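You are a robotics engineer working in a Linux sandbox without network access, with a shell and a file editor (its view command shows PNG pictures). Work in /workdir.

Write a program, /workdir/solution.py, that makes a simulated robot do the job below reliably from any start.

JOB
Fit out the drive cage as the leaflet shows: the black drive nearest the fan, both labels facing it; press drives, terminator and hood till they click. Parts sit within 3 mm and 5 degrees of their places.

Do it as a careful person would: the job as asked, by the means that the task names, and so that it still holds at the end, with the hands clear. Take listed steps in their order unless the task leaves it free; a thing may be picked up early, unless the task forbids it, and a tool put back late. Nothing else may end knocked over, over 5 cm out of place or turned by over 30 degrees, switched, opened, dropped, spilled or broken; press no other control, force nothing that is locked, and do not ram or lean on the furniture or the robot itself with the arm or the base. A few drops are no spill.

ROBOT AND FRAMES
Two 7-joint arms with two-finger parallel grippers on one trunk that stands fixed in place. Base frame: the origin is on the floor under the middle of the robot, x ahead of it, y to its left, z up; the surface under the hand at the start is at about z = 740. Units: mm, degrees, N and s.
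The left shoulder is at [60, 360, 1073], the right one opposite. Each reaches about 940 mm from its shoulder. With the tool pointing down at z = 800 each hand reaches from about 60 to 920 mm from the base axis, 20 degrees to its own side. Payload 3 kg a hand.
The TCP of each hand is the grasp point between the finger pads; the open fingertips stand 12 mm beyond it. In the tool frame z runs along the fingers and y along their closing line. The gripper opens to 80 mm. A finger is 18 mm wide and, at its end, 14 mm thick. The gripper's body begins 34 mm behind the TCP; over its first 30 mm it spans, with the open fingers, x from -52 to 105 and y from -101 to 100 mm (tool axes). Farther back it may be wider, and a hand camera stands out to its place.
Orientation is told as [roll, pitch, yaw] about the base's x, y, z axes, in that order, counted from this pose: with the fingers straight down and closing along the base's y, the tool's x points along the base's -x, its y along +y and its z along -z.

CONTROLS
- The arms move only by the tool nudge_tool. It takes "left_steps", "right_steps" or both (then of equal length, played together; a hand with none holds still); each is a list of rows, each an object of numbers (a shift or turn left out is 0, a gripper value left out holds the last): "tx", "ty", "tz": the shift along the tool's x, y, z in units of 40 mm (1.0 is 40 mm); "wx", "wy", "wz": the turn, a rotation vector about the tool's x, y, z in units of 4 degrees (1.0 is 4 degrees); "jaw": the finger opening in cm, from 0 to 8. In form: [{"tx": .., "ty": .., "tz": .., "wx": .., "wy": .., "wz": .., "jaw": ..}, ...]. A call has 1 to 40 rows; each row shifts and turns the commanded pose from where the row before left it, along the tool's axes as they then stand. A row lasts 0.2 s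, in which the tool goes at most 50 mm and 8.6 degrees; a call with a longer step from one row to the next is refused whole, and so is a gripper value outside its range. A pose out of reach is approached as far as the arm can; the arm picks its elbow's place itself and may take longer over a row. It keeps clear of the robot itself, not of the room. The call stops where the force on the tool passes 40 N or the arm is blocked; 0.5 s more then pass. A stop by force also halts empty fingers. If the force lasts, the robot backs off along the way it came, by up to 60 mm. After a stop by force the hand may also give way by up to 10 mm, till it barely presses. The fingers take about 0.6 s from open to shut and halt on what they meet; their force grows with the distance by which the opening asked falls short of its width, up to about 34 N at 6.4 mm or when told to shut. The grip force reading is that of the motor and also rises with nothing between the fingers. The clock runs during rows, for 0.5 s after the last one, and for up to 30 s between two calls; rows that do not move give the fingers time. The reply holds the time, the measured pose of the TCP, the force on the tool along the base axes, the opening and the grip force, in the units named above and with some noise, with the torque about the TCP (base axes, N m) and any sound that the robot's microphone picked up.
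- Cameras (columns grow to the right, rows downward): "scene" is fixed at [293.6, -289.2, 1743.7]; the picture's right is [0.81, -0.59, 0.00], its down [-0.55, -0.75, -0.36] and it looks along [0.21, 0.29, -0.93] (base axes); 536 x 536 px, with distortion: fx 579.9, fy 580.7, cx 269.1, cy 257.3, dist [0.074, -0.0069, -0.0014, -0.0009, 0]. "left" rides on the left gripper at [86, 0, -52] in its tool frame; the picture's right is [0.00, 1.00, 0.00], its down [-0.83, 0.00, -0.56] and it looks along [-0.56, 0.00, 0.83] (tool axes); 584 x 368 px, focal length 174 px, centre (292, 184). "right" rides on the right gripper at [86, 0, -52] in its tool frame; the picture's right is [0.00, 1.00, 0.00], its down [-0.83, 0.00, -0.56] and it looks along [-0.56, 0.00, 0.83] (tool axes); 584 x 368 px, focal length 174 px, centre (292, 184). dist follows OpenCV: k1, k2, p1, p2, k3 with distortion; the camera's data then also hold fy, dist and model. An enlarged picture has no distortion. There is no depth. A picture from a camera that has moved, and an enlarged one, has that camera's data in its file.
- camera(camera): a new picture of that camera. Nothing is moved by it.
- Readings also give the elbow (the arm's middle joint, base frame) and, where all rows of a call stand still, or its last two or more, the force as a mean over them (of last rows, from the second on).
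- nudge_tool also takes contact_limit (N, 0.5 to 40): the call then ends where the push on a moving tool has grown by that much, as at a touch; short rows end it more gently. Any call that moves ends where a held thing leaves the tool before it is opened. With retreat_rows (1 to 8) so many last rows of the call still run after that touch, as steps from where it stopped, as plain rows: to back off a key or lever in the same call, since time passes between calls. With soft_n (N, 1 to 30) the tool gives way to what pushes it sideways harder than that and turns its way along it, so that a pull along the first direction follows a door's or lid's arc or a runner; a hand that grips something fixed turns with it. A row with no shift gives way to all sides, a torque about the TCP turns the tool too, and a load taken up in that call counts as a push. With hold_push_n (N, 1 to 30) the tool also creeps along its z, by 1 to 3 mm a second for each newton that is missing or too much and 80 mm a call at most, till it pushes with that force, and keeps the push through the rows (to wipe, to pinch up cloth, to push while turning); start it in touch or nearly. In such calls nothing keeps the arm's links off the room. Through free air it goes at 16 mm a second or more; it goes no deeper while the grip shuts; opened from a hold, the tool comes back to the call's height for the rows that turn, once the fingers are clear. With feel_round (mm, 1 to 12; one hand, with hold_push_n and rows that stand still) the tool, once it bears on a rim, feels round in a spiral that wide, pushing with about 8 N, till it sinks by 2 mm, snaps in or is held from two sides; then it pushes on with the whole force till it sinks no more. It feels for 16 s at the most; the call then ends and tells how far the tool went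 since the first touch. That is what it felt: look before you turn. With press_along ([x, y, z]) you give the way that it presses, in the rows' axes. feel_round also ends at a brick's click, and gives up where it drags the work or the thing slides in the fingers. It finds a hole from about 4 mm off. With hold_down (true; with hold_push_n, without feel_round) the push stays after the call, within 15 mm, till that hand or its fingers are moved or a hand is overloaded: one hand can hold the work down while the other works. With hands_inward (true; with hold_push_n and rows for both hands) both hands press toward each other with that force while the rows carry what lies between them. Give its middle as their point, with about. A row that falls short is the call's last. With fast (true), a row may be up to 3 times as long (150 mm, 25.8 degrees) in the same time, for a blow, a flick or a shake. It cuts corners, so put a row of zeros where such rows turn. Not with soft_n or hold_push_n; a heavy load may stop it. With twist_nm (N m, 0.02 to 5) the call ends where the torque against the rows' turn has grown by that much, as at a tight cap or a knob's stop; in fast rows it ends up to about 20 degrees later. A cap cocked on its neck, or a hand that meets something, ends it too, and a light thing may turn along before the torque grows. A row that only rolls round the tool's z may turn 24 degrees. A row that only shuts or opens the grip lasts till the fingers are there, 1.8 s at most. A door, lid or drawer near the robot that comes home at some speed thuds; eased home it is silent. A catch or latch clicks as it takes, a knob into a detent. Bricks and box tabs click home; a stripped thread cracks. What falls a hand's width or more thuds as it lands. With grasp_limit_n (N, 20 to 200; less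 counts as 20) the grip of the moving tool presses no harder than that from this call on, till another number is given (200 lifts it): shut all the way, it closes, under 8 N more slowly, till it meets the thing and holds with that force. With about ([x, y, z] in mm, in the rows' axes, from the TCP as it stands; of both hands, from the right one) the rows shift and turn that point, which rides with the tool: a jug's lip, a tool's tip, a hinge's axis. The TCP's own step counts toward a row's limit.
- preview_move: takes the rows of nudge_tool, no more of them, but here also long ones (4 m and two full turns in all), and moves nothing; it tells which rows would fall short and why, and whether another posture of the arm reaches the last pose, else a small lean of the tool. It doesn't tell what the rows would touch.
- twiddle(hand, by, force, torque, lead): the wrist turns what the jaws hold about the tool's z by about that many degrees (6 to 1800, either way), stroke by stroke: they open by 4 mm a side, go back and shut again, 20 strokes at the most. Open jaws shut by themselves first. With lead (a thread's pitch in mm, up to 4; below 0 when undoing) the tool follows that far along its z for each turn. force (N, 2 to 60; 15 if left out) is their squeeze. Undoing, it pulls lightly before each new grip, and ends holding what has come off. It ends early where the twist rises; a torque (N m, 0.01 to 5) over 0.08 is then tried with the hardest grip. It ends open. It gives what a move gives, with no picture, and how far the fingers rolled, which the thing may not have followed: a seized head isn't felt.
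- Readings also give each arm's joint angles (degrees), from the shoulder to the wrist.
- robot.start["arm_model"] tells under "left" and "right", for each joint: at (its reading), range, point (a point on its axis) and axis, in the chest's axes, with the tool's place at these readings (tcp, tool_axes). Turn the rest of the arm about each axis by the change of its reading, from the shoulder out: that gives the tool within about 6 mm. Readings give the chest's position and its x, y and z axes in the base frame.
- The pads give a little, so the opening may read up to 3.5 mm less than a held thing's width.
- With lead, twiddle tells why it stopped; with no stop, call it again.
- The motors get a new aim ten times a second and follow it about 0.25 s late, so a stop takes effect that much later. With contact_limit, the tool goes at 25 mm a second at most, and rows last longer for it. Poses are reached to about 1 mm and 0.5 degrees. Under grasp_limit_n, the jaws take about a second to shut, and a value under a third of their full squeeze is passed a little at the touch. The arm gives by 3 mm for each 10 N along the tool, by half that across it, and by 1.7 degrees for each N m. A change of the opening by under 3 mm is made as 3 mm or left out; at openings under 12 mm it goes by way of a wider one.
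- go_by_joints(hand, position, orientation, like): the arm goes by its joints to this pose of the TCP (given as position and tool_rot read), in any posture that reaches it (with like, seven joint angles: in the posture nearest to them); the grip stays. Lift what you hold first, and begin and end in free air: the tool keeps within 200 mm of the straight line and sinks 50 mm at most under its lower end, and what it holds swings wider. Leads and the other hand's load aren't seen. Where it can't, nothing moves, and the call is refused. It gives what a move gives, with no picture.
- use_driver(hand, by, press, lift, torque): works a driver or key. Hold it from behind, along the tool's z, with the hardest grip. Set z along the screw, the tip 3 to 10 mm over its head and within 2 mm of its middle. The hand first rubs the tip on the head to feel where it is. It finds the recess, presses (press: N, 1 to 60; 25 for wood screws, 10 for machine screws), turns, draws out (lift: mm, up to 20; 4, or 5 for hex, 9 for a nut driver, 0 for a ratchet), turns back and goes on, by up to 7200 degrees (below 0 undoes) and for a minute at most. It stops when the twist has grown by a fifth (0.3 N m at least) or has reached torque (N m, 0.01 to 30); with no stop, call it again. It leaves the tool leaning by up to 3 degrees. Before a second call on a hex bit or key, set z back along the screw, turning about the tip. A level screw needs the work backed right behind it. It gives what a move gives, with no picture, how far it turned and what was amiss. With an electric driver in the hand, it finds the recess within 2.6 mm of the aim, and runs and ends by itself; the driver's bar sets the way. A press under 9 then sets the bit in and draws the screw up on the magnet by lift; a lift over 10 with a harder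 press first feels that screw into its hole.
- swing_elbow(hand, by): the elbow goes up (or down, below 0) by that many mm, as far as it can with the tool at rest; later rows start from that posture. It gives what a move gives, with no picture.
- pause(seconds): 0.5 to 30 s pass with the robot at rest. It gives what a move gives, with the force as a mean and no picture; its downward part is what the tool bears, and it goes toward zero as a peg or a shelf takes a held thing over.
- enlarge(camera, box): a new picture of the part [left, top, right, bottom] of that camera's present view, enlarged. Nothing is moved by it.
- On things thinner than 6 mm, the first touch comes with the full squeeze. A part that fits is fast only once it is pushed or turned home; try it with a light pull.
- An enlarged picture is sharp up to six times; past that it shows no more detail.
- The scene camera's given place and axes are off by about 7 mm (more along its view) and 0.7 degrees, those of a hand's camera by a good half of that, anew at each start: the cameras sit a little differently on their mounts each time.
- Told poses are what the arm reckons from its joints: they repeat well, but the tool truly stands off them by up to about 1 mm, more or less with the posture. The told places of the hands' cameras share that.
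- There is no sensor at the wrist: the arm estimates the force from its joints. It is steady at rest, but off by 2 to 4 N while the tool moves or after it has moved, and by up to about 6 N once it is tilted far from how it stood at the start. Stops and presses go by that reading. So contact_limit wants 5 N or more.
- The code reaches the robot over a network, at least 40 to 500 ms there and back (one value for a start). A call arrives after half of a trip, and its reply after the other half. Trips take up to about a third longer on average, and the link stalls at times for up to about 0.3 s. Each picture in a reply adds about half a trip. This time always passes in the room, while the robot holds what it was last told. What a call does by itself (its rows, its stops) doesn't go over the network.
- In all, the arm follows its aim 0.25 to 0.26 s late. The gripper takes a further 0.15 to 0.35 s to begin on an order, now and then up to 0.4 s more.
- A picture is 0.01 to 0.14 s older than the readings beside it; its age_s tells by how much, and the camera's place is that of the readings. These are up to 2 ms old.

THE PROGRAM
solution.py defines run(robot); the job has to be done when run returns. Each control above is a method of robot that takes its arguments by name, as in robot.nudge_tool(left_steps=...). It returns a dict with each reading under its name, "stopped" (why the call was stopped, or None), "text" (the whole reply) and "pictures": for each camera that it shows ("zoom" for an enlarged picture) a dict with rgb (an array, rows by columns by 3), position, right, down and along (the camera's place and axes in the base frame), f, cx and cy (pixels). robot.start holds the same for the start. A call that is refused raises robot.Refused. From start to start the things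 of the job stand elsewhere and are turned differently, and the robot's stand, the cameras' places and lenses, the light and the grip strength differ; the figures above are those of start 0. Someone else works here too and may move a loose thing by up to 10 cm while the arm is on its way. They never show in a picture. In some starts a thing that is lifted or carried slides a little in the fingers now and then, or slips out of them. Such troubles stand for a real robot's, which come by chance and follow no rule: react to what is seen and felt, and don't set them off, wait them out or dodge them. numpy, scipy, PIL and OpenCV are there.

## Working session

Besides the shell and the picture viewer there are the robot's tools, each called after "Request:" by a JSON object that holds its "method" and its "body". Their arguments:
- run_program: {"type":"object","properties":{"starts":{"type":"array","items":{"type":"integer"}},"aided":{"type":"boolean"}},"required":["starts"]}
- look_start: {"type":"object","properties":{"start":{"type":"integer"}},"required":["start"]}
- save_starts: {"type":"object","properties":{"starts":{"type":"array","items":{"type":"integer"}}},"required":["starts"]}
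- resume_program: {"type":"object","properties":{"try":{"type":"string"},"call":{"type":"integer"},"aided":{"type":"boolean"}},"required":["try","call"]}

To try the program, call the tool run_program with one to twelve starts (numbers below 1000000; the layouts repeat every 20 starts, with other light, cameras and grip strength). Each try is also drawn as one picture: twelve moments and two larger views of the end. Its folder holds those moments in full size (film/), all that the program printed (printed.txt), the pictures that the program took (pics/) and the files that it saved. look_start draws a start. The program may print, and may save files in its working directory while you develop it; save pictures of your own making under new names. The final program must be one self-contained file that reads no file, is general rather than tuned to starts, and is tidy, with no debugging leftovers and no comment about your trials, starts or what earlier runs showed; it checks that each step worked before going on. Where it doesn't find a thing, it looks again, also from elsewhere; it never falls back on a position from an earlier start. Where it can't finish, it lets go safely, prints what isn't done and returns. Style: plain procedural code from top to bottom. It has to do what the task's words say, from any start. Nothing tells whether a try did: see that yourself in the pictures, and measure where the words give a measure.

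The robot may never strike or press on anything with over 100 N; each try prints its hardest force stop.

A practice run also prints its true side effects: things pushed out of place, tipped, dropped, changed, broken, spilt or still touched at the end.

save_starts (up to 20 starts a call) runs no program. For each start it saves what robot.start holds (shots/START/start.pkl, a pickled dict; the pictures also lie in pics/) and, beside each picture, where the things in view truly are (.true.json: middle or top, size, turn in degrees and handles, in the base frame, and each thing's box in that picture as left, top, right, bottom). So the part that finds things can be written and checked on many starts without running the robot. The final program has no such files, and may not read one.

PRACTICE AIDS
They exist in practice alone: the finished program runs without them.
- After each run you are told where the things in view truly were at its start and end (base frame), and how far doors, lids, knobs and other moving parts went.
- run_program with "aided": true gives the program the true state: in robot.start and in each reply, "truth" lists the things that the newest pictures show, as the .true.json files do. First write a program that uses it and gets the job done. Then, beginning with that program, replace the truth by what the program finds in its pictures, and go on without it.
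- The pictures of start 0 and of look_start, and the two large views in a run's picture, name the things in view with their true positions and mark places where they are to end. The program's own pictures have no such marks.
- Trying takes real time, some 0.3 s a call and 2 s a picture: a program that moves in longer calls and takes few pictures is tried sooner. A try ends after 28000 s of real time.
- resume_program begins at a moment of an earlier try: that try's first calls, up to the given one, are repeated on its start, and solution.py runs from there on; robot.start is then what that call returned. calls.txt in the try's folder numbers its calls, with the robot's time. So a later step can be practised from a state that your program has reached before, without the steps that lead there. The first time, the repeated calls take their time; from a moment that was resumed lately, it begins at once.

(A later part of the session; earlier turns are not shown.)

```bash
cd /workdir && cat p4_plan.py
```

```text
# -------------------------------------------------------------------------------------------- looking

SURE = .5  # the share of its edges that has to show for a thing to count as seen


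def look(hand, points=None):
    """A picture from the hand's camera, enlarged to these points."""
    arm = ARMS[hand]
    zoom, middle = 1, arm["size"] / 2
    if points is not None:
        lens = dict(pose=tool(hand) @ arm["camera"] @ arm["mount"], f=arm["lens"]["f"],
                    centre=np.array([arm["lens"]["cx"], arm["lens"]["cy"]]))
        pixels = np.clip(project(lens, points), 0, arm["size"])
        zoom = np.clip((arm["size"] / (np.ptp(pixels, axis=0) + 16)).min(), 1, 5)
        middle = (pixels.min(0) + pixels.max(0)) / 2
    if zoom < 1.1:
        shot = call("camera", camera=hand)["pictures"][hand]
    else:
        half = arm["size"] / zoom / 2
        middle = np.clip(middle, half, arm["size"] - half)
        shot = call("enlarge", camera=hand, box=np.r_[middle - half, middle + half].tolist())["pictures"]["zoom"]
    fingers = solid(finger_blocks(max(NOW[hand + "_width"], 0), 2))
    picture = prepare(dict(shot, rgb=shot["rgb"] * arm["balance"]), camera_pose(shot) @ arm["mount"], [(fingers, tool(hand))])
    return dict(picture, clarity=arm["clarity"])


def scene_without(*names):
    """The shapes and poses of all other things, those in the hands too."""
    held = {arm["held"]: tool(hand) @ arm["grip"] for hand, arm in ARMS.items() if arm["held"]}
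    return [(shape_of(name), pose) for name, pose in {**WORLD, **held}.items() if name not in names]


def besides(name):
    return {other: pose for other, pose in WORLD.items() if other != name}


def riders(base):
    return [name for name in WORLD if BASE.get(name) == base]


def shift_base(base, pose):
    """Note a new pose of the cage or a holder; the parts on it go along."""
    for name in riders(base):
        WORLD[name] = standing(pose) @ inv(standing(WORLD[base])) @ WORLD[name]
    WORLD[base] = pose


def viewpoint(hand, target, span, yaw=0, pitch=0):
    """A tool pose above all things with the target `span` from the camera, clear of the fingers in the picture."""
    x, y, _ = target - ARMS[hand]["shoulder"]
    pose = frame(angles=(0, pitch, np.degrees(np.arctan2(y, x)) + yaw)) @ DOWN
    pose = frame(target - carry(pose, ARMS[hand]["camera"][:3, 3] + span * np.array([-.35, 0, .94]))) @ pose
    pose[1, 3] = max(pose[1, 3], NOW["wall"] + 150)
    return within_reach(hand, aloft(pose, load_of(hand)), 690)


def best_match(shape, guesses, picture, scene, spread):
    fits = [fit(shape, guess, [picture], scene, spread) for guess in guesses]
    return max(fits, key=lambda result: result[1], default=(None, 0))


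def refine(name, guess, picture, spreads, axes=None):
    """Fit a thing within ever wider doubts; a wider one counts only if it explains the picture clearly better."""
    fits = [fit(shape_of(name), guess, [picture], scene_without(name), spread, axes) for spread in spreads]
    return fits[np.argmax([share - .05 * rank for rank, (_, share) in enumerate(fits)])]


def cuts(name, pose):
    """How many edge points have to cut into the table or another thing if a part lies at about this pose."""
    shape, counts = shape_of(name), []
    near = [(other, place) for other, place in scene_without(name)
            if distance(other, carry(inv(place) @ pose, shape["points"][::5])).min() < 15]
    if any(other is shape and np.linalg.norm(carry(place - pose, middle_of(shape))) < 14 for other, place in near):
        return len(shape["points"])
    for shift in ((0, 0, 3), (2, 0, 3), (-2, 0, 3), (0, 2, 3), (0, -2, 3)):
        moved = frame(shift) @ pose
        counts.append((carry(moved, shape["points"])[:, 2] < TABLE - 3).sum())
        for other, place in near:
            counts[-1] += (distance(other, carry(inv(place) @ moved, shape["points"])) < -.3).sum()
            counts[-1] += (distance(shape, carry(inv(moved) @ place, other["points"])) < -.3).sum()
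        if counts[-1] < 4:
            break
    return min(counts)


def in_view(name, pose, picture):
    """Whether other things hide less than half of a part."""
    shown, whole = (edges_in(picture, shape_of(name), pose, scene)[4].sum() for scene in (scene_without(name), []))
    return shown > whole / 2


def discover(hand, base, around, load):
    """Find the cage or a holder, with this load of parts, round a spot, from one standpoint after another."""
    shape = joined([(SHAPES[base], np.eye(4))] + [(shape_of(name), place) for name, place in load.items()])
    for shift, yaw in (((0, 0), 0), ((-40, 120), -25), ((-40, -120), 25), ((80, 0), 0)):
        spot = np.r_[np.add(around[:2], shift), TABLE]
        travel(hand, viewpoint(hand, spot, 480, yaw), 80)
        scene, picture = scene_without(*WORLD), look(hand)
        pose, share = best_match(shape, search(shape, TABLE, picture, spot, 280, 6), picture, scene, (5, 5, 5, .6, .6, 2))
        if share > SURE - .1:
            pose, share = fit(shape, pose, [look(hand, carry(pose, shape["points"]))], scene, (3, 3, 3, .6, .6, 1))
            if share > SURE:
                return standing(pose)
    raise Trouble(f"the {base} was not found")


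def base_stands(hand, base, picture):
    """Whether the cage or holder is where it was; if not, it is searched for."""
    pose, share = fit(SHAPES[base], standing(WORLD[base]), [picture], scene_without(base), (2.5, 2.5, .4, .15, .15, 1))
    if 0 < share < SURE - .05:
        load = {name: inv(WORLD[base]) @ WORLD[name] for name in riders(base)}
        pose = discover(hand, base, WORLD[base][:3, 3], load)
    shift_base(base, pose)
    return share >= SURE - .05


def check_part(hand, name):
    """Look at a part that is about to be taken, and note its pose; it has to be about where it was."""
    before = WORLD[name]
    picture = look(hand, outline(name, before))
    axes = frame(outline(name, before).mean(0))
    seen, share = refine(name, before, picture, [(2, 2, .05, .05, .05, 2), (4, 4, 2, 3, 3, 3)], axes)
    if share > SURE:
        WORLD[name] = seen
    if gap_between(name, before, seen) > 8 if share > SURE else BASE[name]:
        BASE[name] = None
        raise Trouble(f"the {name} is not where it was")


def gap_between(name, first, second):
    return np.linalg.norm(outline(name, first) - outline(name, second), axis=1).max()


def calibrate(hand):
    """Find how the camera sits on the hand, by the cage as seen from several sides, and how clearly it shows edges."""
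    cage, views, shares = WORLD["cage"], [], []
    for yaw, pitch in ((0, 15), (-55, 0), (-35, -30), (0, 0), (35, -30), (55, 0)):
        travel(hand, viewpoint(hand, carry(cage, (10, -20, 90)), 270, yaw, pitch))
        picture = look(hand, carry(cage, SHAPES["cage"]["points"]))
        seen, share = fit(SHAPES["cage"], cage, [picture], scene_without("cage"), (6, 6, 6, 1.5, 1.5, 1.5))
        if share > SURE:
            views.append((picture, seen))
            shares.append(share)
    if len(views) < 4:
        raise Trouble("the cage did not show from enough sides")
    marks = SHAPES["cage"]["points"][::150]

    def misses(x):
        place = cage @ twist(x[6:])
        pixels = [project(picture, carry(seen, marks))
                  - project(dict(picture, pose=picture["pose"] @ twist(x[:6])), carry(place, marks))
                  for picture, seen in views]
        return np.r_[np.ravel(pixels) / 1.5, x[:6] / (4, 4, 6, .6, .6, .6), x[8:11] / (.1, .03, .03)]

    result = least_squares(misses, np.zeros(12), loss="soft_l1")
    NOW["residual"] = np.sqrt((result.fun[:-9].reshape(len(views), -1) ** 2).mean(1))
    if NOW["residual"].max() > 1.3:
        raise Trouble("the views of the cage do not agree")
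    ARMS[hand]["mount"] = ARMS[hand]["mount"] @ twist(result.x[:6])
    ARMS[hand]["clarity"] = min(ARMS[hand]["clarity"] * np.mean(shares) / .7, 1)
    WORLD["cage"] = standing(cage @ twist(result.x[6:]))


def take_stock(hand, holder, around):
    """Find a holder and its parts."""
    stock = STOCK[holder]
    WORLD[holder] = discover(hand, holder, around, {name: place for name, place in stock.items() if name != "hood"})
    for name, place in stock.items():
        WORLD[name], BASE[name] = WORLD[holder] @ place, holder
    travel(hand, viewpoint(hand, carry(WORLD[holder], (0, 0, 70)), 340))
    picture = look(hand, np.concatenate([outline(name, WORLD[name]) for name in (holder, *stock)]))
    for name in stock:
        seen, share = fit(shape_of(name), WORLD[name], [picture], scene_without(name), (2, 2, .05, .05, .05, 2))
        if share < SURE - .08:
            seek(name)
        else:
            WORLD[name] = seen


def ranked(name, guesses, pictures, doubt):
    """The fitted guesses with their ratings, best first; poses that are hidden, float or cut into things rate low."""
    shape, scene, results = shape_of(name), scene_without(name), []
    spread = np.repeat((1, 150 / np.linalg.norm(shape["high"] - shape["low"])), 3) * doubt
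    for guess in guesses:
        pose, share = fit(shape, guess, pictures, scene, spread)
        shown = sorted(edges_in(picture, shape, pose, scene)[4].sum() / len(shape["points"]) for picture in pictures)
        amiss = min(cuts(name, pose), 60) / 300 + .2 * (cuts(name, raised(pose, -12)) == 0)
        results.append((pose, share * min(np.sqrt(shown[-1] * shown[-2:][0]) / .06, 1) - amiss))
    return sorted(results, key=lambda result: -result[1])


def resting(name, angles, picture, around, count):
    """Likely poses of a part that rests on the table or a plate, turned by these angles from upright."""
    rest = frame(angles=angles) @ frame(-middle_of(shape_of(name)))
    shape = joined([(shape_of(name), rest)])
    poses = (pose @ rest for pose in search(shape, TABLE + 6 - shape["low"][2], picture, around, 200, 12 * count))
    return list(itertools.islice((pose for pose in poses if cuts(name, pose) < 4 and in_view(name, pose, picture)), count))


def view(target, half, span, yaw, pitch):
    """A picture of the room round a target, from the hand on its side."""
    hand = "left" if target[1] > WORLD["cage"][1, 3] else "right"
    travel(hand, viewpoint(hand, target, span, yaw, pitch), 80)
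    return look(hand, target + np.multiply(half, list(itertools.product((-1, 1), repeat=3))))


def inspect(name, pose):
    """Look closely, from three sides, at where a part seems to lie; tells whether it does, and notes its pose."""
    shape, box = shape_of(name), outline(name, pose)
    pictures = [view(box.mean(0), np.ptp(box, axis=0) / 2 + 10, 250, *side) for side in ((0, 20), (-75, -5), (75, -5))]
    pose = ranked(name, [pose] + locate(shape, pictures, scene_without(name), box.mean(0), 50, 2), pictures, 4)[0][0]
    flips = [frame(middle_of(shape), angles) @ frame(-middle_of(shape)) for angles in np.r_[[(0, 0, 0)], 180 * np.eye(3)]]
    pose, rating = ranked(name, [pose @ flip for flip in flips], pictures, 2.5)[0]
    if rating > SURE - .08:
        WORLD[name], HINTS[name] = pose, []
    return rating > SURE - .08


def seek(name):
    """Search for a part round its last place, or below where it slipped out, from more and more sides."""
    hints, pictures, tried = [*HINTS.get(name, ()), WORLD[name]], [], []
    spot = np.r_[hints[0][:2, 3], TABLE + 30]
    for standpoints in ([(0, 0, 0)], [(0, -65, 0), (0, 65, 0)], [(200, 0, 10), (-200, 0, 10), (0, 0, 35)]):
        for aside, yaw, pitch in standpoints:
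            pictures.append(view(spot + (0, aside, 0), (200, 200, 30), 400, yaw, pitch))
        guesses = hints + resting(name, (0, 0, 0), pictures[-1], spot, 8)
        if len(pictures) > 1:
            guesses += locate(shape_of(name), pictures, scene_without(name), spot, 400, 5)
            for angles in ((90, 0, 0), (-90, 0, 0), (0, 90, 0), (0, -90, 0)):
                guesses += resting(name, angles, pictures[-3], spot, 2)
        for pose, rating in ranked(name, guesses, pictures, 4.5)[:len(standpoints)]:
            middle = outline(name, pose).mean(0)
            if rating > (.3 if len(pictures) > 1 else SURE) and all(np.linalg.norm(middle - old) > 12 for old in tried):
                if inspect(name, pose):
                    return
                tried.append(middle)
    raise Trouble(f"the {name} was not found")


# ------------------------------------------------------------------------------------------- planning

# The usual ways to take each kind of part: the middle of its top, how far below that the fingertips may reach,
# and for each way the yaw of the hand, the width between the pads and a penalty.
HANDLES = {
    "rail": ((-2, 0, 146), 17, ((90, 4, 0), (0, 26.8, 2))),
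    "silver drive": ((0, 0, 147), 18, ((0, 26, 0),)),
    "black drive": ((0, 0, 147), 18, ((0, 26, 0),)),
    "fan": ((0, 0, 102), 19, ((90, 29.4, 0),)),
    "filter": ((0, 0, 102), 19, ((90, 29.6, 0),)),
    "terminator": ((0, 0, 30), 22, ((0, 47.4, 0), (90, 16, 0))),
    "hood": ((0, 0, 54), 17, ((0, 11.7, 0), (90, 56.7, 1))),
}
LEDGES = {"fan": [frame((55, y, 9.6)) for y in (-13, -75)],  # where the rail holder can keep a part for the other hand
          "terminator": [frame((x, -50.3, 33.4), (0, 0, yaw)) for x in (52, 66) for yaw in (90, -90)]}
PLAY = 12  # how much wider than a part the fingers stand beside it
PAD = np.array(list(itertools.product(np.linspace(-6.5, 6.5, 4), [0], np.linspace(-3.5, 9.5, 4))))

# A hold is a way to take a part: the tool's pose on the part as the fingers shut, and once the part has turned to
# lie flat between the pads; the opening before and the width after; how much deeper the fingers may feel; a penalty.
HOLD = np.dtype([("before", float, (4, 4)), ("after", float, (4, 4)), ("opening", int), ("width", float),
                 ("deeper", float), ("penalty", float)])


def usual_holds(name):
    top, depth, ways = HANDLES[kind(name)]
    holds = []
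    for (yaw, width, penalty), flip, pitch in itertools.product(ways, (0, 180), range(-40, 16, 5)):
        lean = np.radians(abs(pitch))
        pose = frame(np.add(top, (0, 0, 12 * np.cos(lean) + 9 * np.sin(lean) - depth)), (0, pitch, yaw + flip)) @ DOWN
        holds.append((pose, pose, round(width + PLAY), width, 0, penalty + (max(pitch, 0) / 14) ** 2))
    return np.array(holds, HOLD)


def faces_between(shape, axes, points):
    """Where lines through the points, along one of the shape's axes, first and last meet it within the jaws' reach."""
    points, reach = points[:, :, None], 33 * axes[:, None, None]
    met = ((points + reach > shape["lows"]) & (points - reach < shape["highs"])).all(3)
    return (np.where(met, (axes @ shape["lows"].T)[:, None], 1e3).min(2),
            np.where(met, (axes @ shape["highs"].T)[:, None], -1e3).max(2))


def chance_holds(name, place, count=20000):
    """Holds for a part that has fallen, drawn by lot: from any side, on any two opposite faces, square or askew."""
    shape, holds = shape_of(name), np.zeros(count, HOLD)
    closing = np.r_[np.eye(3), -np.eye(3)][LOT.integers(6, size=count)]
    along = unit(np.cross(closing, LOT.normal(size=(count, 3))))
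    beyond = np.where(shape["high"] - shape["low"] < 40, 12, -2)
    at = LOT.uniform(shape["low"] - beyond, shape["high"] + beyond, (count, 3))
    skew = LOT.uniform(-1, 1, (count, 3)) * (20, 0, 32) * (LOT.random((count, 3)) < .5)
    holds["after"], holds["deeper"] = np.eye(4), 3
    holds["after"][:, :3] = np.stack([np.cross(closing, along), closing, along, at], 2)
    first, last = faces_between(shape, np.abs(closing), carry(holds["after"], PAD))
    width, middle = last.max(1) - first.min(1), (last.max(1) + first.min(1)) / 2
    holds["after"][:, :3, 3] += np.abs(closing) * (middle[:, None] - at)
    holds["before"] = holds["after"]
    holds["before"][:, :3, :3] = holds["after"][:, :3, :3] @ Rotation.from_rotvec(skew, degrees=True).as_matrix()
    holds["width"], holds["opening"] = width, 2 * np.round((width + PLAY + .6 * np.linalg.norm(skew, axis=1)) / 2)
    holds["penalty"] = 2 + ((skew / 12) ** 2).sum(1) + np.linalg.norm(at - middle_of(shape), axis=1) / 50
    holds = holds[(width > 2.5) & (holds["opening"] <= 80) & np.isfinite(leaning(place @ holds["before"]))]
    aside = (holds["before"] - holds["after"])[:, None, :3, 1] * holds["width"][:, None, None] / 2
    ends = [faces_between(shape, np.abs(holds["after"][:, :3, 1]), carry(holds["before"], PAD) + side * aside)
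            for side in (-1, 1)]
    touch = np.min([(np.abs(last - first - holds["width"][:, None]) < 1).sum(1) for first, last in ends], 0)
    foot = inv(holds["after"] @ ARMS["left"]["camera"])[:, :3, 3]
    holds["penalty"] += 6 / np.sqrt(np.maximum(touch, 1)) + 3 * (np.abs(foot[:, 1]) > .85 * foot[:, 2])
    return roomy(name, place, holds[touch > 0])


def roomy(name, place, holds):
    """A quick sieve: the holds at which neither the fingertips nor the palm plainly run into something."""
    scene = scene_without(name) + [(shape_of(name), place)]
    corners = np.array([(x, y, 13) for x in (-10, 10) for y in (-15, -.01, .01, 15)])
    tips = carry(place @ holds["before"], corners + holds["opening"][:, None, None] * np.sign(corners) * (0, .5, 0))
    free = tips[..., 2].min(1) > TABLE
    for shape, pose in scene:
        if distance(shape, carry(inv(pose) @ place, [middle_of(shape_of(name))])) < 250:
            local = carry(inv(place @ holds["before"][free]) @ pose, shape["points"][::1 + len(shape["points"]) // 400])
            palm = ((np.abs(local[..., :2]) < (28, 105)).all(2) & (local[..., 2] < -32)).any(1)
            free[free] = ~palm & (distance(shape, carry(inv(pose), tips[free].reshape(-1, 3))).reshape(-1, 8).min(1) > 0)
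    return holds[free]


def leaning(poses):
    lean = np.degrees(np.arccos(np.clip(-poses[:, 2, 2], -1, 1)))
    return np.where(lean < 66, lean / 30 + (lean / 35) ** 2, np.inf)


def strain(hand, poses):
    """How awkward each pose is for the arm; infinite where the arm cannot take it."""
    side, (_, wrist, span, (roll, bend, turn)) = ARMS[hand]["side"], posture(hand, poses)
    x, y, _ = (poses[:, :3, 3] - ARMS[hand]["shoulder"]).T
    upright = wrap(45 + side * (heading(poses @ DOWN) - np.degrees(np.arctan2(y, x))))
    spare = 164 - np.maximum(abs(upright), abs(upright + wrap(turn + 45 - upright)))
    apart = np.minimum(side * poses[:, 1, 3], side * wrist[:, 1]) - side * parking(OTHER[hand])[1, 3]
    able = (300 < span) & (span < 706) & (spare > 14) & (apart > 260) & (roll < 95) & (bend > 8)
    excess = np.maximum([(span - 660) / 30, (45 - spare) / 20, (roll - bend) / 25], 0)
    return np.where(able, (excess ** 2).sum(0), np.inf)


def effort(hand, name, place, tools):
    """How awkward it is to hold a part at a place, and above it, with the tool at each of these poses on it."""
    high = raised(place, ceiling() - outline(name, place)[:, 2].min())
    return leaning(place @ tools) + np.maximum(strain(hand, place @ tools), strain(hand, high @ tools))


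def way_out(place, on_part):
    """The direction in which the fingers leave a part: along it if it about stands, else as steeply as they can."""
    closing = (place @ on_part)[:3, 1]
    return place[:3, 2] * np.sign(place[2, 2]) if abs(place[2, 2]) > .75 else unit((0, 0, 1) - closing * closing[2])


def is_free(hand, name, place, on_part, opening):
    """Whether the open hand has room round a part at this place, and on its way there."""
    return all(clearance(hand, raised(place @ on_part, by, way_out(place, on_part)), opening, WORLD | {name: place}) > 1.2
               for by in (0, 10, 25))


def room_round(name, pose):
    """The least gap between a part at this pose and the other things."""
    shape = shape_of(name)
    return min(min(distance(other, carry(inv(place) @ pose, shape["points"][::3])).min(),
                   distance(shape, carry(inv(pose) @ place, other["points"][::2])).min())
               for other, place in scene_without(name))


def way_up(name, way):
    """The direction in which to lift a part: that of the fingers, unless a loose part comes clearer at a slant."""
    place, others = WORLD[name], besides(name)

    def room(up):
        return min(min(room_round(name, pose), clearance(way["hand"], pose @ way["after"], way["opening"], others), 2)
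                   for pose in (raised(place, by, up) for by in (10, 25, 45)))

    slants = [frame(angles=(0, tilt, yaw))[:3, 2] for tilt in (15, 35) for yaw in range(0, 360, 45)]
    return max([way_out(place, way["before"])] + ([] if BASE[name] else slants), key=room)


def plans(name, start, goals, fallen=False):
    """For each goal to which one hand can bring a part, the easiest way to do so; the easiest goals come first."""
    holds = usual_holds(name)
    for _ in range(40 * fallen):
        if len(holds) < 1500:
            holds = np.r_[holds, chance_holds(name, start)]
    costs = np.reshape([effort(hand, name, goal, holds["after"]) for hand in ARMS for goal in goals], (2, -1, len(holds)))
    costs += [[effort(hand, name, start, holds["before"]) + holds["penalty"]] for hand in ARMS]
    places = [raised(goal, 7 * (outline(name, goal)[:, 2].min() < TABLE + 1)) for goal in goals]  # fingers may land first
    for _ in range(600 if goals else 0):
        side, goal, index = np.unravel_index(costs.argmin(), costs.shape)
        hand, hold = list(ARMS)[side], holds[index]
        if costs.min() == np.inf:
            return
        if not is_free(hand, name, start, hold["before"], hold["opening"]):
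            costs[side, :, index] = np.inf
        elif not is_free(hand, name, places[goal], hold["after"], round(hold["width"] + PLAY)):
            costs[side, goal, index] = np.inf
        else:
            yield dict(zip(HOLD.names, hold), hand=hand, goal=goal, cost=costs.min())
            costs[:, goal] = np.inf


def cost_of(name, start, goal):
    return next(plans(name, start, [goal]), dict(cost=100))["cost"]


def pockets(name):
    """The free pockets and ledges of the holders that can take a part, each as the holder and a seat on it."""
    own = [(holder, seat @ frame(angles=(0, 0, yaw))) for holder, stock in STOCK.items() for other, seat in stock.items()
           for yaw in (0, 180) if kind(other) == kind(name)]
    spots = own + [("rail holder", seat) for seat in LEDGES.get(name, ())]
    return [(holder, seat) for holder, seat in spots if cuts(name, WORLD[holder] @ seat) < 4]


def work_area():
    """The lowest and the highest x and y of the part of the table that both hands may use."""
    return (NOW["back"] - 310, NOW["wall"] + 120), (NOW["back"] - 90, WORLD["rail holder"][1, 3] + 290)


def clearings(name, rests, room):
    """Places on the bare table, with this much room, for a part that is turned from upright by one of these angles."""
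    spots = []
    for (x, y), angles in zip(LOT.uniform(*work_area(), (1000, 2)), itertools.cycle(rests)):
        pose = frame((x, y, 0), (0, 0, LOT.uniform(0, 360))) @ frame(angles=angles) @ frame(-middle_of(shape_of(name)))
        pose = raised(pose, TABLE - outline(name, pose)[:, 2].min())
        points = carry(pose, shape_of(name)["points"][::5])
        if all(distance(shape, carry(inv(place), points)).min() > room for shape, place in scene_without(name)):
            spots.append((None, pose))
    return spots[:80]


def route(name, start, goal, stages):
    """The cost of an easy way to a goal, with at most one stop of each stage, the last stage first; its first leg."""
    for way in plans(name, start, [pose_of(goal[0]) @ goal[1]]):
        return way["cost"], way, goal
    for stage, fallen in [(0, False)] * bool(stages) + [(stage, True) for stage, stops in enumerate(stages) if stops]:
        places = [pose_of(base) @ seat for base, seat in stages[stage]]
        options = ((way["cost"] + route(name, places[way["goal"]], goal, stages[:stage])[0], way, stages[stage][way["goal"]])
                   for way in itertools.islice(plans(name, start, places, fallen), 15))
        options = list(itertools.islice((option for option in options if option[0] < np.inf), 5))
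        if options:
            return min(options, key=lambda option: option[0])
    return np.inf, None, None


def drags(name):
    """Ways to draw one end of a part to more room: the hand, its pose with the fingertips on that end, the shift."""
    place, shape = WORLD[name], shape_of(name)
    points, _, normals = skin(shape)
    starts = LOT.choice(carry(place, points + middle_of(shape))[normals @ place[2, :3] > .5], 5000)
    ends = np.c_[np.clip(starts[:, :2] + LOT.normal(0, 70, (5000, 2)), *work_area()), starts[:, 2]]
    room = np.min([distance(other, carry(inv(pose), ends + (0, 0, 60))) for other, pose in scene_without(name)], 0)
    order = np.argsort(np.linalg.norm(ends - starts, axis=1) / 6 - np.minimum(room, 130))
    for start, shift in zip(starts[order], (ends - starts)[order]):
        leads = unit(start - carry(place, middle_of(shape))) @ unit(shift) > .5 and 30 < np.linalg.norm(shift) < 200
        if leads and all(cuts(name, frame(shift * part) @ place) < 10 for part in (.2, .4, .6, .8, 1)):
            for lean, hand in itertools.product(range(36), ARMS):
                pose = frame(start + (0, 0, lean / 4), LOT.uniform(-1, 1, 3) * (lean, lean, 180)) @ DOWN @ frame((0, 0, -12))
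                path = np.array([frame(step) @ pose for step in ((0, 0, 0), shift / 2, shift, (0, 0, 50))] + [aloft(pose)])
                if strain(hand, path).max() < 3 and all(clearance(hand, stop, 0, besides(name)) > 1.2 for stop in path):
                    yield hand, pose, shift
```

```bash
cd /workdir && cat p5_job.py; cat debug.py; cat hooks.py
```

```text
# ------------------------------------------------------------------------------------------------ job

RAILS = [f"rail {number}" for number in (1, 2, 3, 4)]
RAIL_SEATS = [frame((x, y, 20), (0, 0, 180 * (x > 0))) for x in (-51.1, 51.1) for y in (-25, 25)]
SEATS = {"silver drive": frame((0, 25, 20)), "black drive": frame((0, -25, 20)), "fan": frame((0, -67.45, 44.7)),
         "filter": frame((0, -86.8, 44.7)), "terminator": frame((108.2, -87, 23.4)), "hood": frame((0, 0, 136.8))}
RISE = {"rail": 125, "silver drive": 146, "black drive": 146, "fan": 101, "filter": 101, "terminator": 7, "hood": 31}
CLICKS = ("silver drive", "black drive", "terminator", "hood")


def rise(name, base):
    """How far above its seat a part is clear of the seat's mouth."""
    return RISE[kind(name)] if base == "cage" else min(RISE[kind(name)], 38)


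def hover(name, way, gap):
    """The tool's pose at this distance before it takes a part."""
    return raised(WORLD[name] @ way["before"], gap, way_out(WORLD[name], way["before"]))


def approach(name, way):
    """Bring open fingers round a part, looking at it on the way."""
    hand, home, up = way["hand"], BASE[name], way_out(WORLD[name], way["before"])
    travel(hand, hover(name, way, 45), way["opening"])
    if home and not base_stands(hand, home, look(hand, outline(home, WORLD[home]))):
        raise Trouble(f"the {home} has moved")
    if tool(hand)[2, 3] > hover(name, way, 45)[2, 3] + 20:
        check_part(hand, name)
        descend(hand, hover(name, way, 45))
    check_part(hand, name)
    move(hand, hover(name, way, 26))
    settle(hand, hover(name, way, 26), (0, 0, 0))
    if creep(hand, -26 - way["deeper"], 8, up):
        if (tool(hand) - hover(name, way, 0))[:3, 3] @ up > 3:
            raise Trouble(f"the fingers met something beside the {name}")
        move(hand, raised(tool(hand), 1, up))


def pick(name, way, goal):
    """Take a part and lift it a little."""
    approach(name, way)
    hand, grasp, up = way["hand"], hover(name, way, 0), way_up(name, way)
    grip = twist(untwist(inv(tool(hand)) @ grasp) * (1, 0, 1, 0, 1, 0)) @ inv(way["after"])
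    width = jaws(hand, 0)
    if not max(way["width"] - 4.5, 1.5) < width < way["opening"] - PLAY + 3:
        jaws(hand, way["opening"])
        raise Trouble(f"the fingers missed the {name}")
    ARMS[hand].update(held=name, grip=grip, taken=grip, width=min(width, way["width"]), goal=goal,
                      origin=inv(pose_of(BASE[name])) @ WORLD.pop(name))
    if creep(hand, 45, 15, up):
        creep(hand, (grasp - tool(hand))[:3, 3] @ up, 15, up)
        release(hand, BASE[name])
        if name in CLICKS and gap_between(name, WORLD[name], WORLD["cage"] @ SEATS[name]) < 3:
            CLICKED.add(name)
        raise Trouble(f"the {name} does not come free")


def measure(hand, base, seat):
    """Find the held part and the thing that is to take it in one picture; tells whether that thing has stayed."""
    arm = ARMS[hand]
    name, part = arm["held"], tool(hand) @ arm["taken"]
    mouth = outline(name, WORLD[base] @ seat if base else part)
    picture = look(hand, np.r_[outline(name, part), mouth + (25, 25, 0), mouth - (25, 25, 0)])
    axes = frame(tool(hand)[:3, 3], (0, 0, heading(tool(hand))))
    spreads = [(.8, 1.2, .5, .3, .5, .5), (.8, 1.2, 8, .3, .5, .5), (3, 1.2, 6, .3, 4, .5)]
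    if not BASE[name]:
        spreads = [(1.5, 1.2, 1.5, .7, 1.5, .7), (3, 1.5, 6, 3, 4, 4), (5, 3, 6, 8, 8, 12)]
    seen, share = refine(name, part, picture, spreads, axes)
    if share < SURE - .05:
        raise Trouble(f"the {name} does not show in the hand")
    arm["grip"] = inv(tool(hand)) @ seen
    if gap_between(name, seen, part) > 4:
        arm["taken"] = arm["grip"]
    in_sight = (np.abs(project(picture, mouth[::2]) / picture["size"] - .5) < .5).all(1).any()
    return not (base and in_sight) or base_stands(hand, base, picture)


def align(hand, base, seat):
    """Bring the held part to just above the mouth of its seat."""
    arm = ARMS[hand]
    name, over = arm["held"], raised(seat, rise(arm["held"], base) + 6)
    for _ in range(6):
        if not measure(hand, base, seat):
            travel(hand, pose_of(base) @ over @ inv(arm["grip"]))
            continue
        goal = pose_of(base) @ over @ inv(arm["grip"])
        if posture(hand, goal)[2] > 712:
            raise Trouble(f"the {name}'s place is out of reach")
        miss = np.linalg.norm(((goal - tool(hand)) @ arm["grip"])[:3, 3])
        if tool(hand)[2, 3] > goal[2, 3] + 4:
            descend(hand, goal)
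        elif np.abs(untwist(inv(goal) @ tool(hand))[3:]).max() > .6 or miss > 4:
            move(hand, goal)
        settle(hand, goal, arm["grip"][:3, 3])
        if miss < 3:
            return
    raise Trouble(f"the {name} could not be lined up")


def height_left(hand, base, seat):
    return (tool(hand) @ ARMS[hand]["grip"] - pose_of(base) @ seat)[2, 3]


def sink(hand, base, seat):
    """Lower the held part as far as it goes; once it is in the mouth, a light catch gets another push."""
    for limit in (7, 8, 11):
        touched = creep(hand, -height_left(hand, base, seat) - 9, limit)
        if not touched or not 7 < height_left(hand, base, seat) < rise(ARMS[hand]["held"], base) - 22:
            break
    return height_left(hand, base, seat) if touched else np.inf


def press(hand, clicks, rest):
    """Press the held part straight down, harder and harder, and ease off again; tells whether it has clicked."""
    for force in (13, 18, 22, 26, 29, 32, 34, 34, 34):
        if NOW["clicks"] == clicks:
            bear(hand, rest + (0, 0, force))
    if NOW["clicks"] > clicks:
        CLICKED.add(ARMS[hand]["held"])
    for force in (18, 4, 2):
        bear(hand, rest + (0, 0, force))
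    return NOW["clicks"] > clicks


def insert(hand, base, seat):
    """Put the held part into its seat, trying again a little aside where it catches."""
    arm, clicks = ARMS[hand], NOW["clicks"]
    name = arm["held"]
    latches = name in CLICKS and base == "cage"
    travel(hand, pose_of(base) @ seat @ inv(arm["grip"]))
    for offset in ((0, 0), (0, 0), (1, 0), (-1, 0), (0, 1), (0, -1)):
        align(hand, base, seat @ frame((*offset, 0)))
        top, rest = arm["aim"], np.array(NOW[hand + "_force"])
        height = sink(hand, base, seat)
        if height < 9 and press(hand, clicks, rest) if latches else height < (3.5 if base else 15):
            if not base:
                bear(hand, rest + (0, 0, 1.5))
            return
        if creep(hand, top[2, 3] - arm["aim"][2, 3], 14) and latches and height_left(hand, base, seat) < 2:
            CLICKED.add(name)
            return
    raise Trouble(f"the {name} does not go home")


def release(hand, base):
    arm = ARMS[hand]
    name, arm["held"] = arm["held"], None
    WORLD[name], BASE[name] = tool(hand) @ arm["grip"], base
    jaws(hand, NOW[hand + "_width"] + PLAY)
    move(hand, raised(arm["aim"], 45), 10)


def seated(hand, name, seat):
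    """Whether a part that has been let go is seen in its seat, from here or from a second standpoint."""
    for yaw in (None, -30, 30):
        top = outline(name, WORLD["cage"] @ seat)[1::2]
        if yaw is not None:
            travel(hand, viewpoint(hand, top.mean(0), 200, yaw))
        picture = look(hand, np.r_[top + (30, 30, 10), top - (30, 30, 40)])
        if base_stands(hand, "cage", picture):
            place = WORLD["cage"] @ seat
            seen, share = refine(name, place, picture, [(.5, .5, .7, .2, .2, .7), (1.5, 1.5, 5, 1, 1, 2)])
            if share > SURE - .05 and gap_between(name, seen, place) < 3:
                WORLD[name] = standing(WORLD["cage"]) @ seat
                return True
    return False


def put_back(hand):
    """Return the held part to where it was taken from, or at least set it down there."""
    arm = ARMS[hand]
    base = "cage" if arm["held"] in CLICKED else BASE[arm["held"]]
    if arm["held"] not in CLICKED:
        try:
            insert(hand, base, arm["origin"])
        except Trouble:
            if not arm["held"]:
                return
            travel(hand, pose_of(base) @ arm["origin"] @ inv(arm["grip"]))
            creep(hand, -height_left(hand, base, arm["origin"]) - 25, 7)
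    release(hand, base)


def next_leg(name, goal):
    """The next way and stop for a part: the goal, else a pocket, else the table, standing or first lying on it."""
    _, way, stop = route(name, WORLD[name], goal, [pockets(name)])
    if not way:
        stands = clearings(name, [(0, 0, 0)], 35) if shape_of(name)["high"][2] < 120 else []  # tall parts would topple
        beds = [clearings(name, [rest, -rest], 55) for rest in np.array([(0, 90, 0), (90, 0, 0)])]
        _, way, stop = route(name, WORLD[name], goal, [pockets(name), stands, *beds])
    return way, stop


def drag(name):
    """Draw a loose part that no hand can take out into the open, with the shut fingertips pressed on it."""
    hand, pose, shift = next(drags(name) if not BASE[name] else iter(()), (None, None, None))
    if not hand:
        raise Trouble(f"no arm can bring the {name} to its place")
    travel(hand, pose, 0)
    descend(hand, raised(pose, 12))
    creep(hand, -24, 6)
    follow(hand, line(hand, ARMS[hand]["aim"], frame(shift) @ ARMS[hand]["aim"], 6), hold_push_n=6)
    ARMS[hand]["aim"] = tool(hand)
    WORLD[name] = frame((tool(hand) - pose)[:3, 3] * (1, 1, 0)) @ WORLD[name]
    move(hand, raised(tool(hand), 45), 10)


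def install(name, seat):
    """Bring a part to its seat in the cage, in one leg or several."""
    for _ in range(6):
        if name in CLICKED:
            WORLD[name], BASE[name] = WORLD["cage"] @ seat, "cage"
            return
        if not BASE[name]:
            seek(name)
        if name == "hood":
            seat = min((seat, seat @ HALF_TURN), key=lambda pose: cost_of(name, WORLD[name], WORLD["cage"] @ pose))
        way, target = next_leg(name, ("cage", seat))
        if not way:
            drag(name)
            continue
        base, stop = target
        pick(name, way, pose_of(base) @ stop)
        insert(way["hand"], base, stop)
        release(way["hand"], base)
        WORLD[name] = pose_of(base) @ stop
        if base == "cage" and (seated(way["hand"], name, seat) or name in CLICKED):
            return
        if base == "cage":
            BASE[name] = None
            break
    raise Trouble(f"the {name} does not sit in its place")


def survey(hand, holder):
    """Find the cage, calibrate the hand's camera on it, and find the holder on that side."""
    WORLD["cage"] = discover(hand, "cage", (650, 0), {})
    calibrate(hand)
    take_stock(hand, holder, WORLD["cage"][:2, 3] + (-20, 280 * ARMS[hand]["side"]))
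    if hand == "right":
        NOW["wall"] = WORLD[holder][1, 3] - 340
    else:
        NOW["back"] = max(np.mean([WORLD[holder][0, 3] for holder in STOCK]) + 200,
                          outline("cage", WORLD["cage"])[:, 0].max() + 40)  # the leaflet leans back from this x


def empty_hands():
    for hand, arm in ARMS.items():
        if arm["held"]:
            put_back(hand)


def attempt(step, *arguments):
    """Do a step and tell whether it worked; after a trouble, the hands are emptied."""
    try:
        step(*arguments)
        return True
    except Trouble as trouble:
        print(f"Trouble: {trouble}.")
    empty_hands()
    return False


def fit_out(to_do):
    """Install the listed parts in their order and strike them off; a troublesome rail waits for the other rails."""
    for hand, arm in ARMS.items():
        move(hand, raised(arm["aim"], max(parking(hand)[2, 3] - arm["aim"][2, 3], 0)))
    for hand, holder in (("right", "drive holder"), ("left", "rail holder")):
        if not any(attempt(survey, hand, holder) for _ in range(4)):
            return
    costs = np.array([[cost_of(name, WORLD[name], WORLD["cage"] @ seat) for seat in RAIL_SEATS] for name in RAILS])
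    seats = {RAILS[i]: RAIL_SEATS[j] for i, j in zip(*linear_sum_assignment((costs + 1) ** 2))} | SEATS
    troubles = dict.fromkeys(to_do, 0)
    while to_do and max(troubles.values()) < 8:
        name = min((name for name in to_do if kind(name) == kind(to_do[0])), key=lambda name: troubles[name] // 2)
        if attempt(install, name, seats[name]):
            to_do.remove(name)
        else:
            troubles[name] += 1


def run(robot):
    wake(robot)
    to_do = RAILS + list(SEATS)
    for step in (lambda: fit_out(to_do), empty_hands, lambda: park("left"), lambda: park("right")):
        try:
            step()
        except Trouble as trouble:
            print(f"Trouble: {trouble}.")
    print(f"Not done: {', '.join(to_do)}." if to_do else "The cage is fitted out.")


# ================================================================== DEBUG HOOKS (dev builds only)
import builtins, os, pickle, sys, time, traceback, copy
DBG = dict(n=0, calls=0, log=open("log.txt", "w"), fits=[], t0=time.time(), pics={}, mute=0)
np.set_printoptions(precision=2, suppress=True, linewidth=200)
def L(*a):
    builtins.print(f"[{DBG['calls']:3d} {NOW.get('time', 0):5.0f}]", *a, file=DBG["log"], flush=True)
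_call, _fit, _look, _run = call, fit, look, run
def call(control, **k):
    try: r = _call(control, **k)
    except Trouble as e:
        DBG["calls"] += 1; L("REFUSED", e); raise
    DBG["calls"] += 1
    if control == "nudge_tool":
        h = "left" if "left_steps" in k else "right"
        extra = {x: r[x] for x in r if not x.startswith(("left", "right", "chest", "head", "stop")) and x not in ("time", "text", "pictures", "truth")}
        st = r["stopped"] or ""
        st = "TOUCH" if "as much as was asked" in st else "!!" + st[:260] if st else ""
        if st or extra or "hold_push_n" in k:
            L("  nudge", h, len(k[h + "_steps"]), k.get("contact_limit", "push%s" % k["hold_push_n"] if "hold_push_n" in k else ""), "F", r[h + "_force"], "w", r[h + "_width"], "z", r[h + "_position"][2], st, extra or "")
    return r
def look(hand, points=None):
    p = _look(hand, points); DBG["n"] += 1; p["n"] = DBG["n"]
    DBG["pics"][p["n"]] = {k: v for k, v in p.items() if k not in ("slopes", "screen", "tint", "faint", "rgb")} | dict(rgb=cv2.imencode(".png", np.clip(p["rgb"], 0, 255).round().astype(np.uint8))[1], tool=tool(hand), width=NOW[hand + "_width"], hand=hand, truth=NOW.get("truth"), mount=ARMS[hand]["mount"])
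    return p
def _name(shape):
    return next((k for k, s in SHAPES.items() if s is shape), "set")
def fit(shape, guess, pictures, scene, spread, axes=None):
    pose, share = _fit(shape, guess, pictures, scene, spread, axes)
    ax = axes if axes is not None else guess @ frame((shape["low"] + shape["high"]) / 2)
    who = sys._getframe(1).f_code.co_name
    if who == 'refine': who = sys._getframe(2).f_code.co_name
    if not DBG["mute"]:
        L(f"  fit#{len(DBG['fits'])} {who} {_name(shape)} pic{pictures[0].get('n')} f={pictures[0]['f']:.0f} share={share:.2f} d=", untwist(inv(ax) @ pose @ inv(guess) @ ax))
        DBG["fits"].append(dict(name=_name(shape), guess=guess, pose=pose, share=share, pics=[p.get("n") for p in pictures], scene=[(_name(s), p) for s, p in scene], spread=spread, axes=axes, who=who))
    return pose, share
def _trace(fname, show=lambda *a, **k: "", after=None, mute=0):
    f = globals()[fname]
    def g(*a, **k):
        if show is not None: L(fname, show(*a, **k))
        DBG["mute"] += mute
        try: r = f(*a, **k)
        except Trouble as e:
            L("TROUBLE in", fname, e); raise
        finally: DBG["mute"] -= mute
        if after: L(" ", fname, "->", after(r, *a, **k))
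        return r
    globals()[fname] = g
def _st(p): return np.r_[p[:3, 3], Rotation.from_matrix(p[:3, :3]).as_euler("xyz", degrees=True)]
exec(open("/workdir/hooks.py").read())
def run(robot):
    try:
        if os.path.exists("/workdir/RESUME"):
            globals()["robot"] = robot; exec(open("/workdir/RESUME").read(), globals())
        else:
            _run(robot)
    except Exception:
        L(traceback.format_exc()); print(traceback.format_exc()[-400:])
    finally:
        pickle.dump(dict(pics=DBG["pics"], fits=DBG["fits"]), open("dbg.pkl", "wb"))
        L("end real", round(time.time() - DBG["t0"]), "clicks", NOW.get("clicks"), "MB", __import__("resource").getrusage(0).ru_maxrss // 1024)
        print("real s", round(time.time() - DBG["t0"]), "pics", DBG["n"], "clicks", NOW.get("clicks"))
def _snap(tag):
    pickle.dump(copy.deepcopy(dict(ARMS=ARMS, WORLD=WORLD, BASE=BASE, CLICKED=CLICKED, HINTS=HINTS, keep={k: NOW.get(k) for k in ("clicks", "wall", "back")})), open(f"state_{DBG['calls']}.pkl", "wb")); return tag
def _sag(h): return "sag", round(posture(h, tool(h))[0][2] - NOW[h + "_elbow"][2]), np.array(NOW[h + "_joint angles"]).round().astype(int).tolist()
_trace("best_match", None, lambda r, shape, g, *a, **k: (_name(shape), len(g), None if r[0] is None else _st(r[0]), round(float(r[1]), 2)), 1)
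_trace("calibrate", lambda h: h, lambda r, h: (untwist(ARMS[h]["mount"]), _st(WORLD["cage"]), NOW.get("residual")))
_trace("take_stock", lambda h, n, a: n)
_trace("discover", lambda h, n, *a: n)
def _tru(name, pose):
    TN = {'rail':'guide rail','fan':'fan cassette','filter':'dust filter','terminator':'terminator','hood':'cage hood','black drive':'black disk drive','silver drive':'silver disk drive'}
    c = outline(name, pose).mean(0); T = [t for t in NOW.get("truth") or [] if t["name"] == TN[kind(name)] and "centre" in t]
    if not T: return "no truth"
    t = min(T, key=lambda t: np.linalg.norm(c - t["centre"]))
    return f"err {c - t['centre']} tilt {np.degrees(np.arccos(pose[2, 2])):.0f}/{t.get('tilt')} at {c.round()} zrow {pose[2, :3]}"
_trace("seek", lambda n: n, lambda r, n: _tru(n, WORLD[n]))
_trace("inspect", None, lambda r, n, p: r)
_trace("ranked", None, lambda r, n, g, *a: (len(g), [(round(float(x), 2), _tru(n, p)[:44]) for p, x in r[:4]]), 1)
_trace("drag", lambda n: n, lambda r, n: _tru(n, WORLD[n]))
_trace("way_up", None, lambda r, *a: r)
_trace("next_leg", None, lambda r, n, g: _snap("no way") if not r[0] else (_snap(""), r[0]["hand"], "cost", round(float(r[0]["cost"]), 1), "w", round(float(r[0]["width"])), "skew", untwist(inv(r[0]["after"]) @ r[0]["before"])[3:], "lean", [round(float(np.degrees(np.arccos(-(p @ r[0]["after"])[2, 2])))) for p in (WORLD[n], pose_of(r[1][0]) @ r[1][1])], "to", r[1][0], _st(r[1][1]), "tool on part", _st(r[0]["after"] @ DOWN)))
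_trace("measure", None, lambda r, h, b, s: _tru(ARMS[h]["held"], tool(h) @ ARMS[h]["grip"]))
_trace("straighten", None, lambda r, h: _sag(h)) if 0 else None
_trace("put_back", lambda h: h)
_trace("install", lambda n, *a: _snap("=========== " + n))
_trace("pick", None, lambda r, n, w, g: (lambda h: (h, "w", NOW[h + "_width"], "F", NOW[h + "_force"], _st(inv(ARMS[h]["grip"]) @ DOWN), *_sag(h)))(w["hand"]))
_trace("align", None, lambda r, h, b, s: (untwist(inv(pose_of(b) @ s) @ tool(h) @ ARMS[h]["grip"]), *_sag(h)))
_trace("insert", None, lambda r, h, b, s: untwist(inv(pose_of(b) @ s) @ tool(h) @ ARMS[h]["grip"]))
_trace("press", None, lambda r, h, *a: (untwist(inv(WORLD["cage"] @ SEATS[ARMS[h]["held"]]) @ tool(h) @ ARMS[h]["grip"]), NOW[h + "_force"]))
_trace("bear", None, lambda r, h, f: (np.round(NOW[h + "_force"] - f, 1), round(f[2]), untwist(inv(ARMS[h]["goal"]) @ tool(h) @ ARMS[h]["grip"])))
_trace("seated", None, lambda r, *a: r)
_trace("sink", None, lambda r, *a: round(r, 1))
# ---- practice drops: /workdir/DROPS holds a python expression -> set of names, given rng
if os.path.exists("/workdir/DROPS"):
    _follow, _insert, _wake = follow, insert, wake
    def wake(robot):
        _wake(robot)
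        DBG["rng"] = rng = np.random.default_rng(int(abs(hash(tuple(np.round(robot.start["pictures"]["left"]["position"], 2)))) % 2**31))
        DBG["drops"] = set(eval(open("/workdir/DROPS").read(), dict(globals(), rng=rng))); L("DROPS", DBG["drops"])
    def insert(hand, base, seat):
        if ARMS[hand]["held"] in DBG.get("drops", ()):
            DBG["drops"].remove(ARMS[hand]["held"]); DBG["frac"] = DBG["rng"].uniform(.2, 1.1)
        return _insert(hand, base, seat)
    def follow(hand, poses, jaw=None, **o):
        if DBG.get("frac") and ARMS[hand]["held"]:
            k = min(int(DBG.pop("frac") * len(poses)), len(poses)); L("DROP at row", k, "of", len(poses))
            poses = (list(poses) + [poses[-1]] * 4)[:k + 4]; arm = ARMS[hand]
            for first in range(0, len(poses), 40):
                batch = poses[first:first + 40]
                rows = [dict(zip(("tx", "ty", "tz", "wx", "wy", "wz"), (untwist(inv(a) @ b) / (40, 40, 40, 4, 4, 4)).tolist())) for a, b in zip([arm["aim"]] + batch, batch)]
                if first <= k - 1 < first + 40: rows[k - 1 - first]["jaw"] = min(arm["width"] / 10 + .8, 8)
                st = call("nudge_tool", **{hand + "_steps": rows})["stopped"]; arm["aim"] = tool(hand) if st else batch[-1]
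                if st: break
            return _follow(hand, [arm["aim"]], 0)
        return _follow(hand, poses, jaw, **o)

if os.path.exists("/workdir/ONLY"):
    _fit_out = fit_out
    def fit_out(to_do):
        to_do[:] = eval(open("/workdir/ONLY").read()); return _fit_out(to_do)
import builtins, warnings
warnings.filterwarnings("ignore", message="Gimbal")
def print(*a):
    L("PRINT", *a)
    if not str(a[0]).startswith("Trouble"): builtins.print(*a)
def restore(path):
    NOW.update(robot.start, robot=robot); S = pickle.load(open(path, "rb"))
    for h in ARMS: ARMS[h]["aim"] = tool(h)
    for k in ("WORLD", "BASE", "HINTS"): globals()[k].update(S[k])
    CLICKED.update(S["CLICKED"]); NOW.update(S["keep"])
    for h in ARMS: ARMS[h].update({k: v for k, v in S["ARMS"][h].items() if k != "aim"})
_glide = glide
def glide(hand, poses, jaw=None):
    try: _glide(hand, poses, jaw)
    except Trouble as e:
        if "arrive" in str(e): L("GLIDE", hand, "want", _st(poses[-1] @ DOWN), "is", _st(tool(hand) @ DOWN), NOW[hand + "_joint angles"], NOW[hand + "_force"], posture(hand, poses[-1])[2:], NOW["text"][:300])
        raise
if os.path.exists("/workdir/DROPS"):
    _attempt = attempt; DBG["fails"] = {}
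    def attempt(step, *a):
        if _attempt(step, *a): return True
        if a[0] in ARMS: return False
        DBG["fails"][a[0]] = DBG["fails"].get(a[0], 0) + 1
        if DBG["fails"][a[0]] >= 6 and "rail" not in a[0]: L("GIVEUP", a[0]); return True
        return False
```

```bash
cd /workdir; ls runs | head -100 | tr '\n' ' '; echo; for d in runs/0*; do if [ -f $d/log.txt ] && ! grep -q "DROPS" $d/log.txt; then grep -H "PRINT Trouble.*slipped" $d/log.txt; fi; done
```

```text
002_start0 003_start0 004_start1 005_start17 006_start17 007_start10 007_start12 007_start14 007_start15 007_start2 007_start3 007_start5 007_start7 008_start0 009_start17 010_start0 010_start17 011_start0 012_start0 013_start0 013_start12 013_start5 013_start7 014_start0 015_start0 015_start12 015_start15 015_start19 015_start5 015_start7 016_start21 016_start22 016_start23 016_start24 016_start26 016_start27 016_start28 016_start29 016_start31 016_start32 016_start33 016_start39 017_start33 018_start33 019_start40 019_start41 019_start42 019_start43 019_start45 019_start46 019_start50 019_start53 019_start54 019_start55 020_start60 020_start61 020_start62 020_start63 020_start64 020_start65 020_start66 020_start68 020_start69 020_start71 020_start73 020_start76 021_start45 022_start45 023_start40 023_start41 023_start42 023_start46 024_start41 025_start42 026_start42 027_start42 028_start80 028_start81 028_start82 028_start83 028_start84 028_start85 028_start86 028_start87 028_start88 028_start89 028_start90 028_start91 029_start80 029_start87 029_start92 029_start93 029_start94 029_start95 029_start96 029_start97 029_start98 029_start99 
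runs/027_start42/log.txt:[ 59   953] PRINT Trouble: the rail 4 slipped out of the fingers.
runs/027_start42/log.txt:[138  1210] PRINT Trouble: the rail 4 slipped out of the fingers.
runs/028_start82/log.txt:[313   626] PRINT Trouble: the terminator slipped out of the fingers.
runs/028_start84/log.txt:[317   614] PRINT Trouble: the terminator slipped out of the fingers.
runs/028_start84/log.txt:[387   766] PRINT Trouble: the hood slipped out of the fingers.
runs/028_start85/log.txt:[188   347] PRINT Trouble: the silver drive slipped out of the fingers.
runs/028_start87/log.txt:[323   609] PRINT Trouble: the terminator slipped out of the fingers.
```

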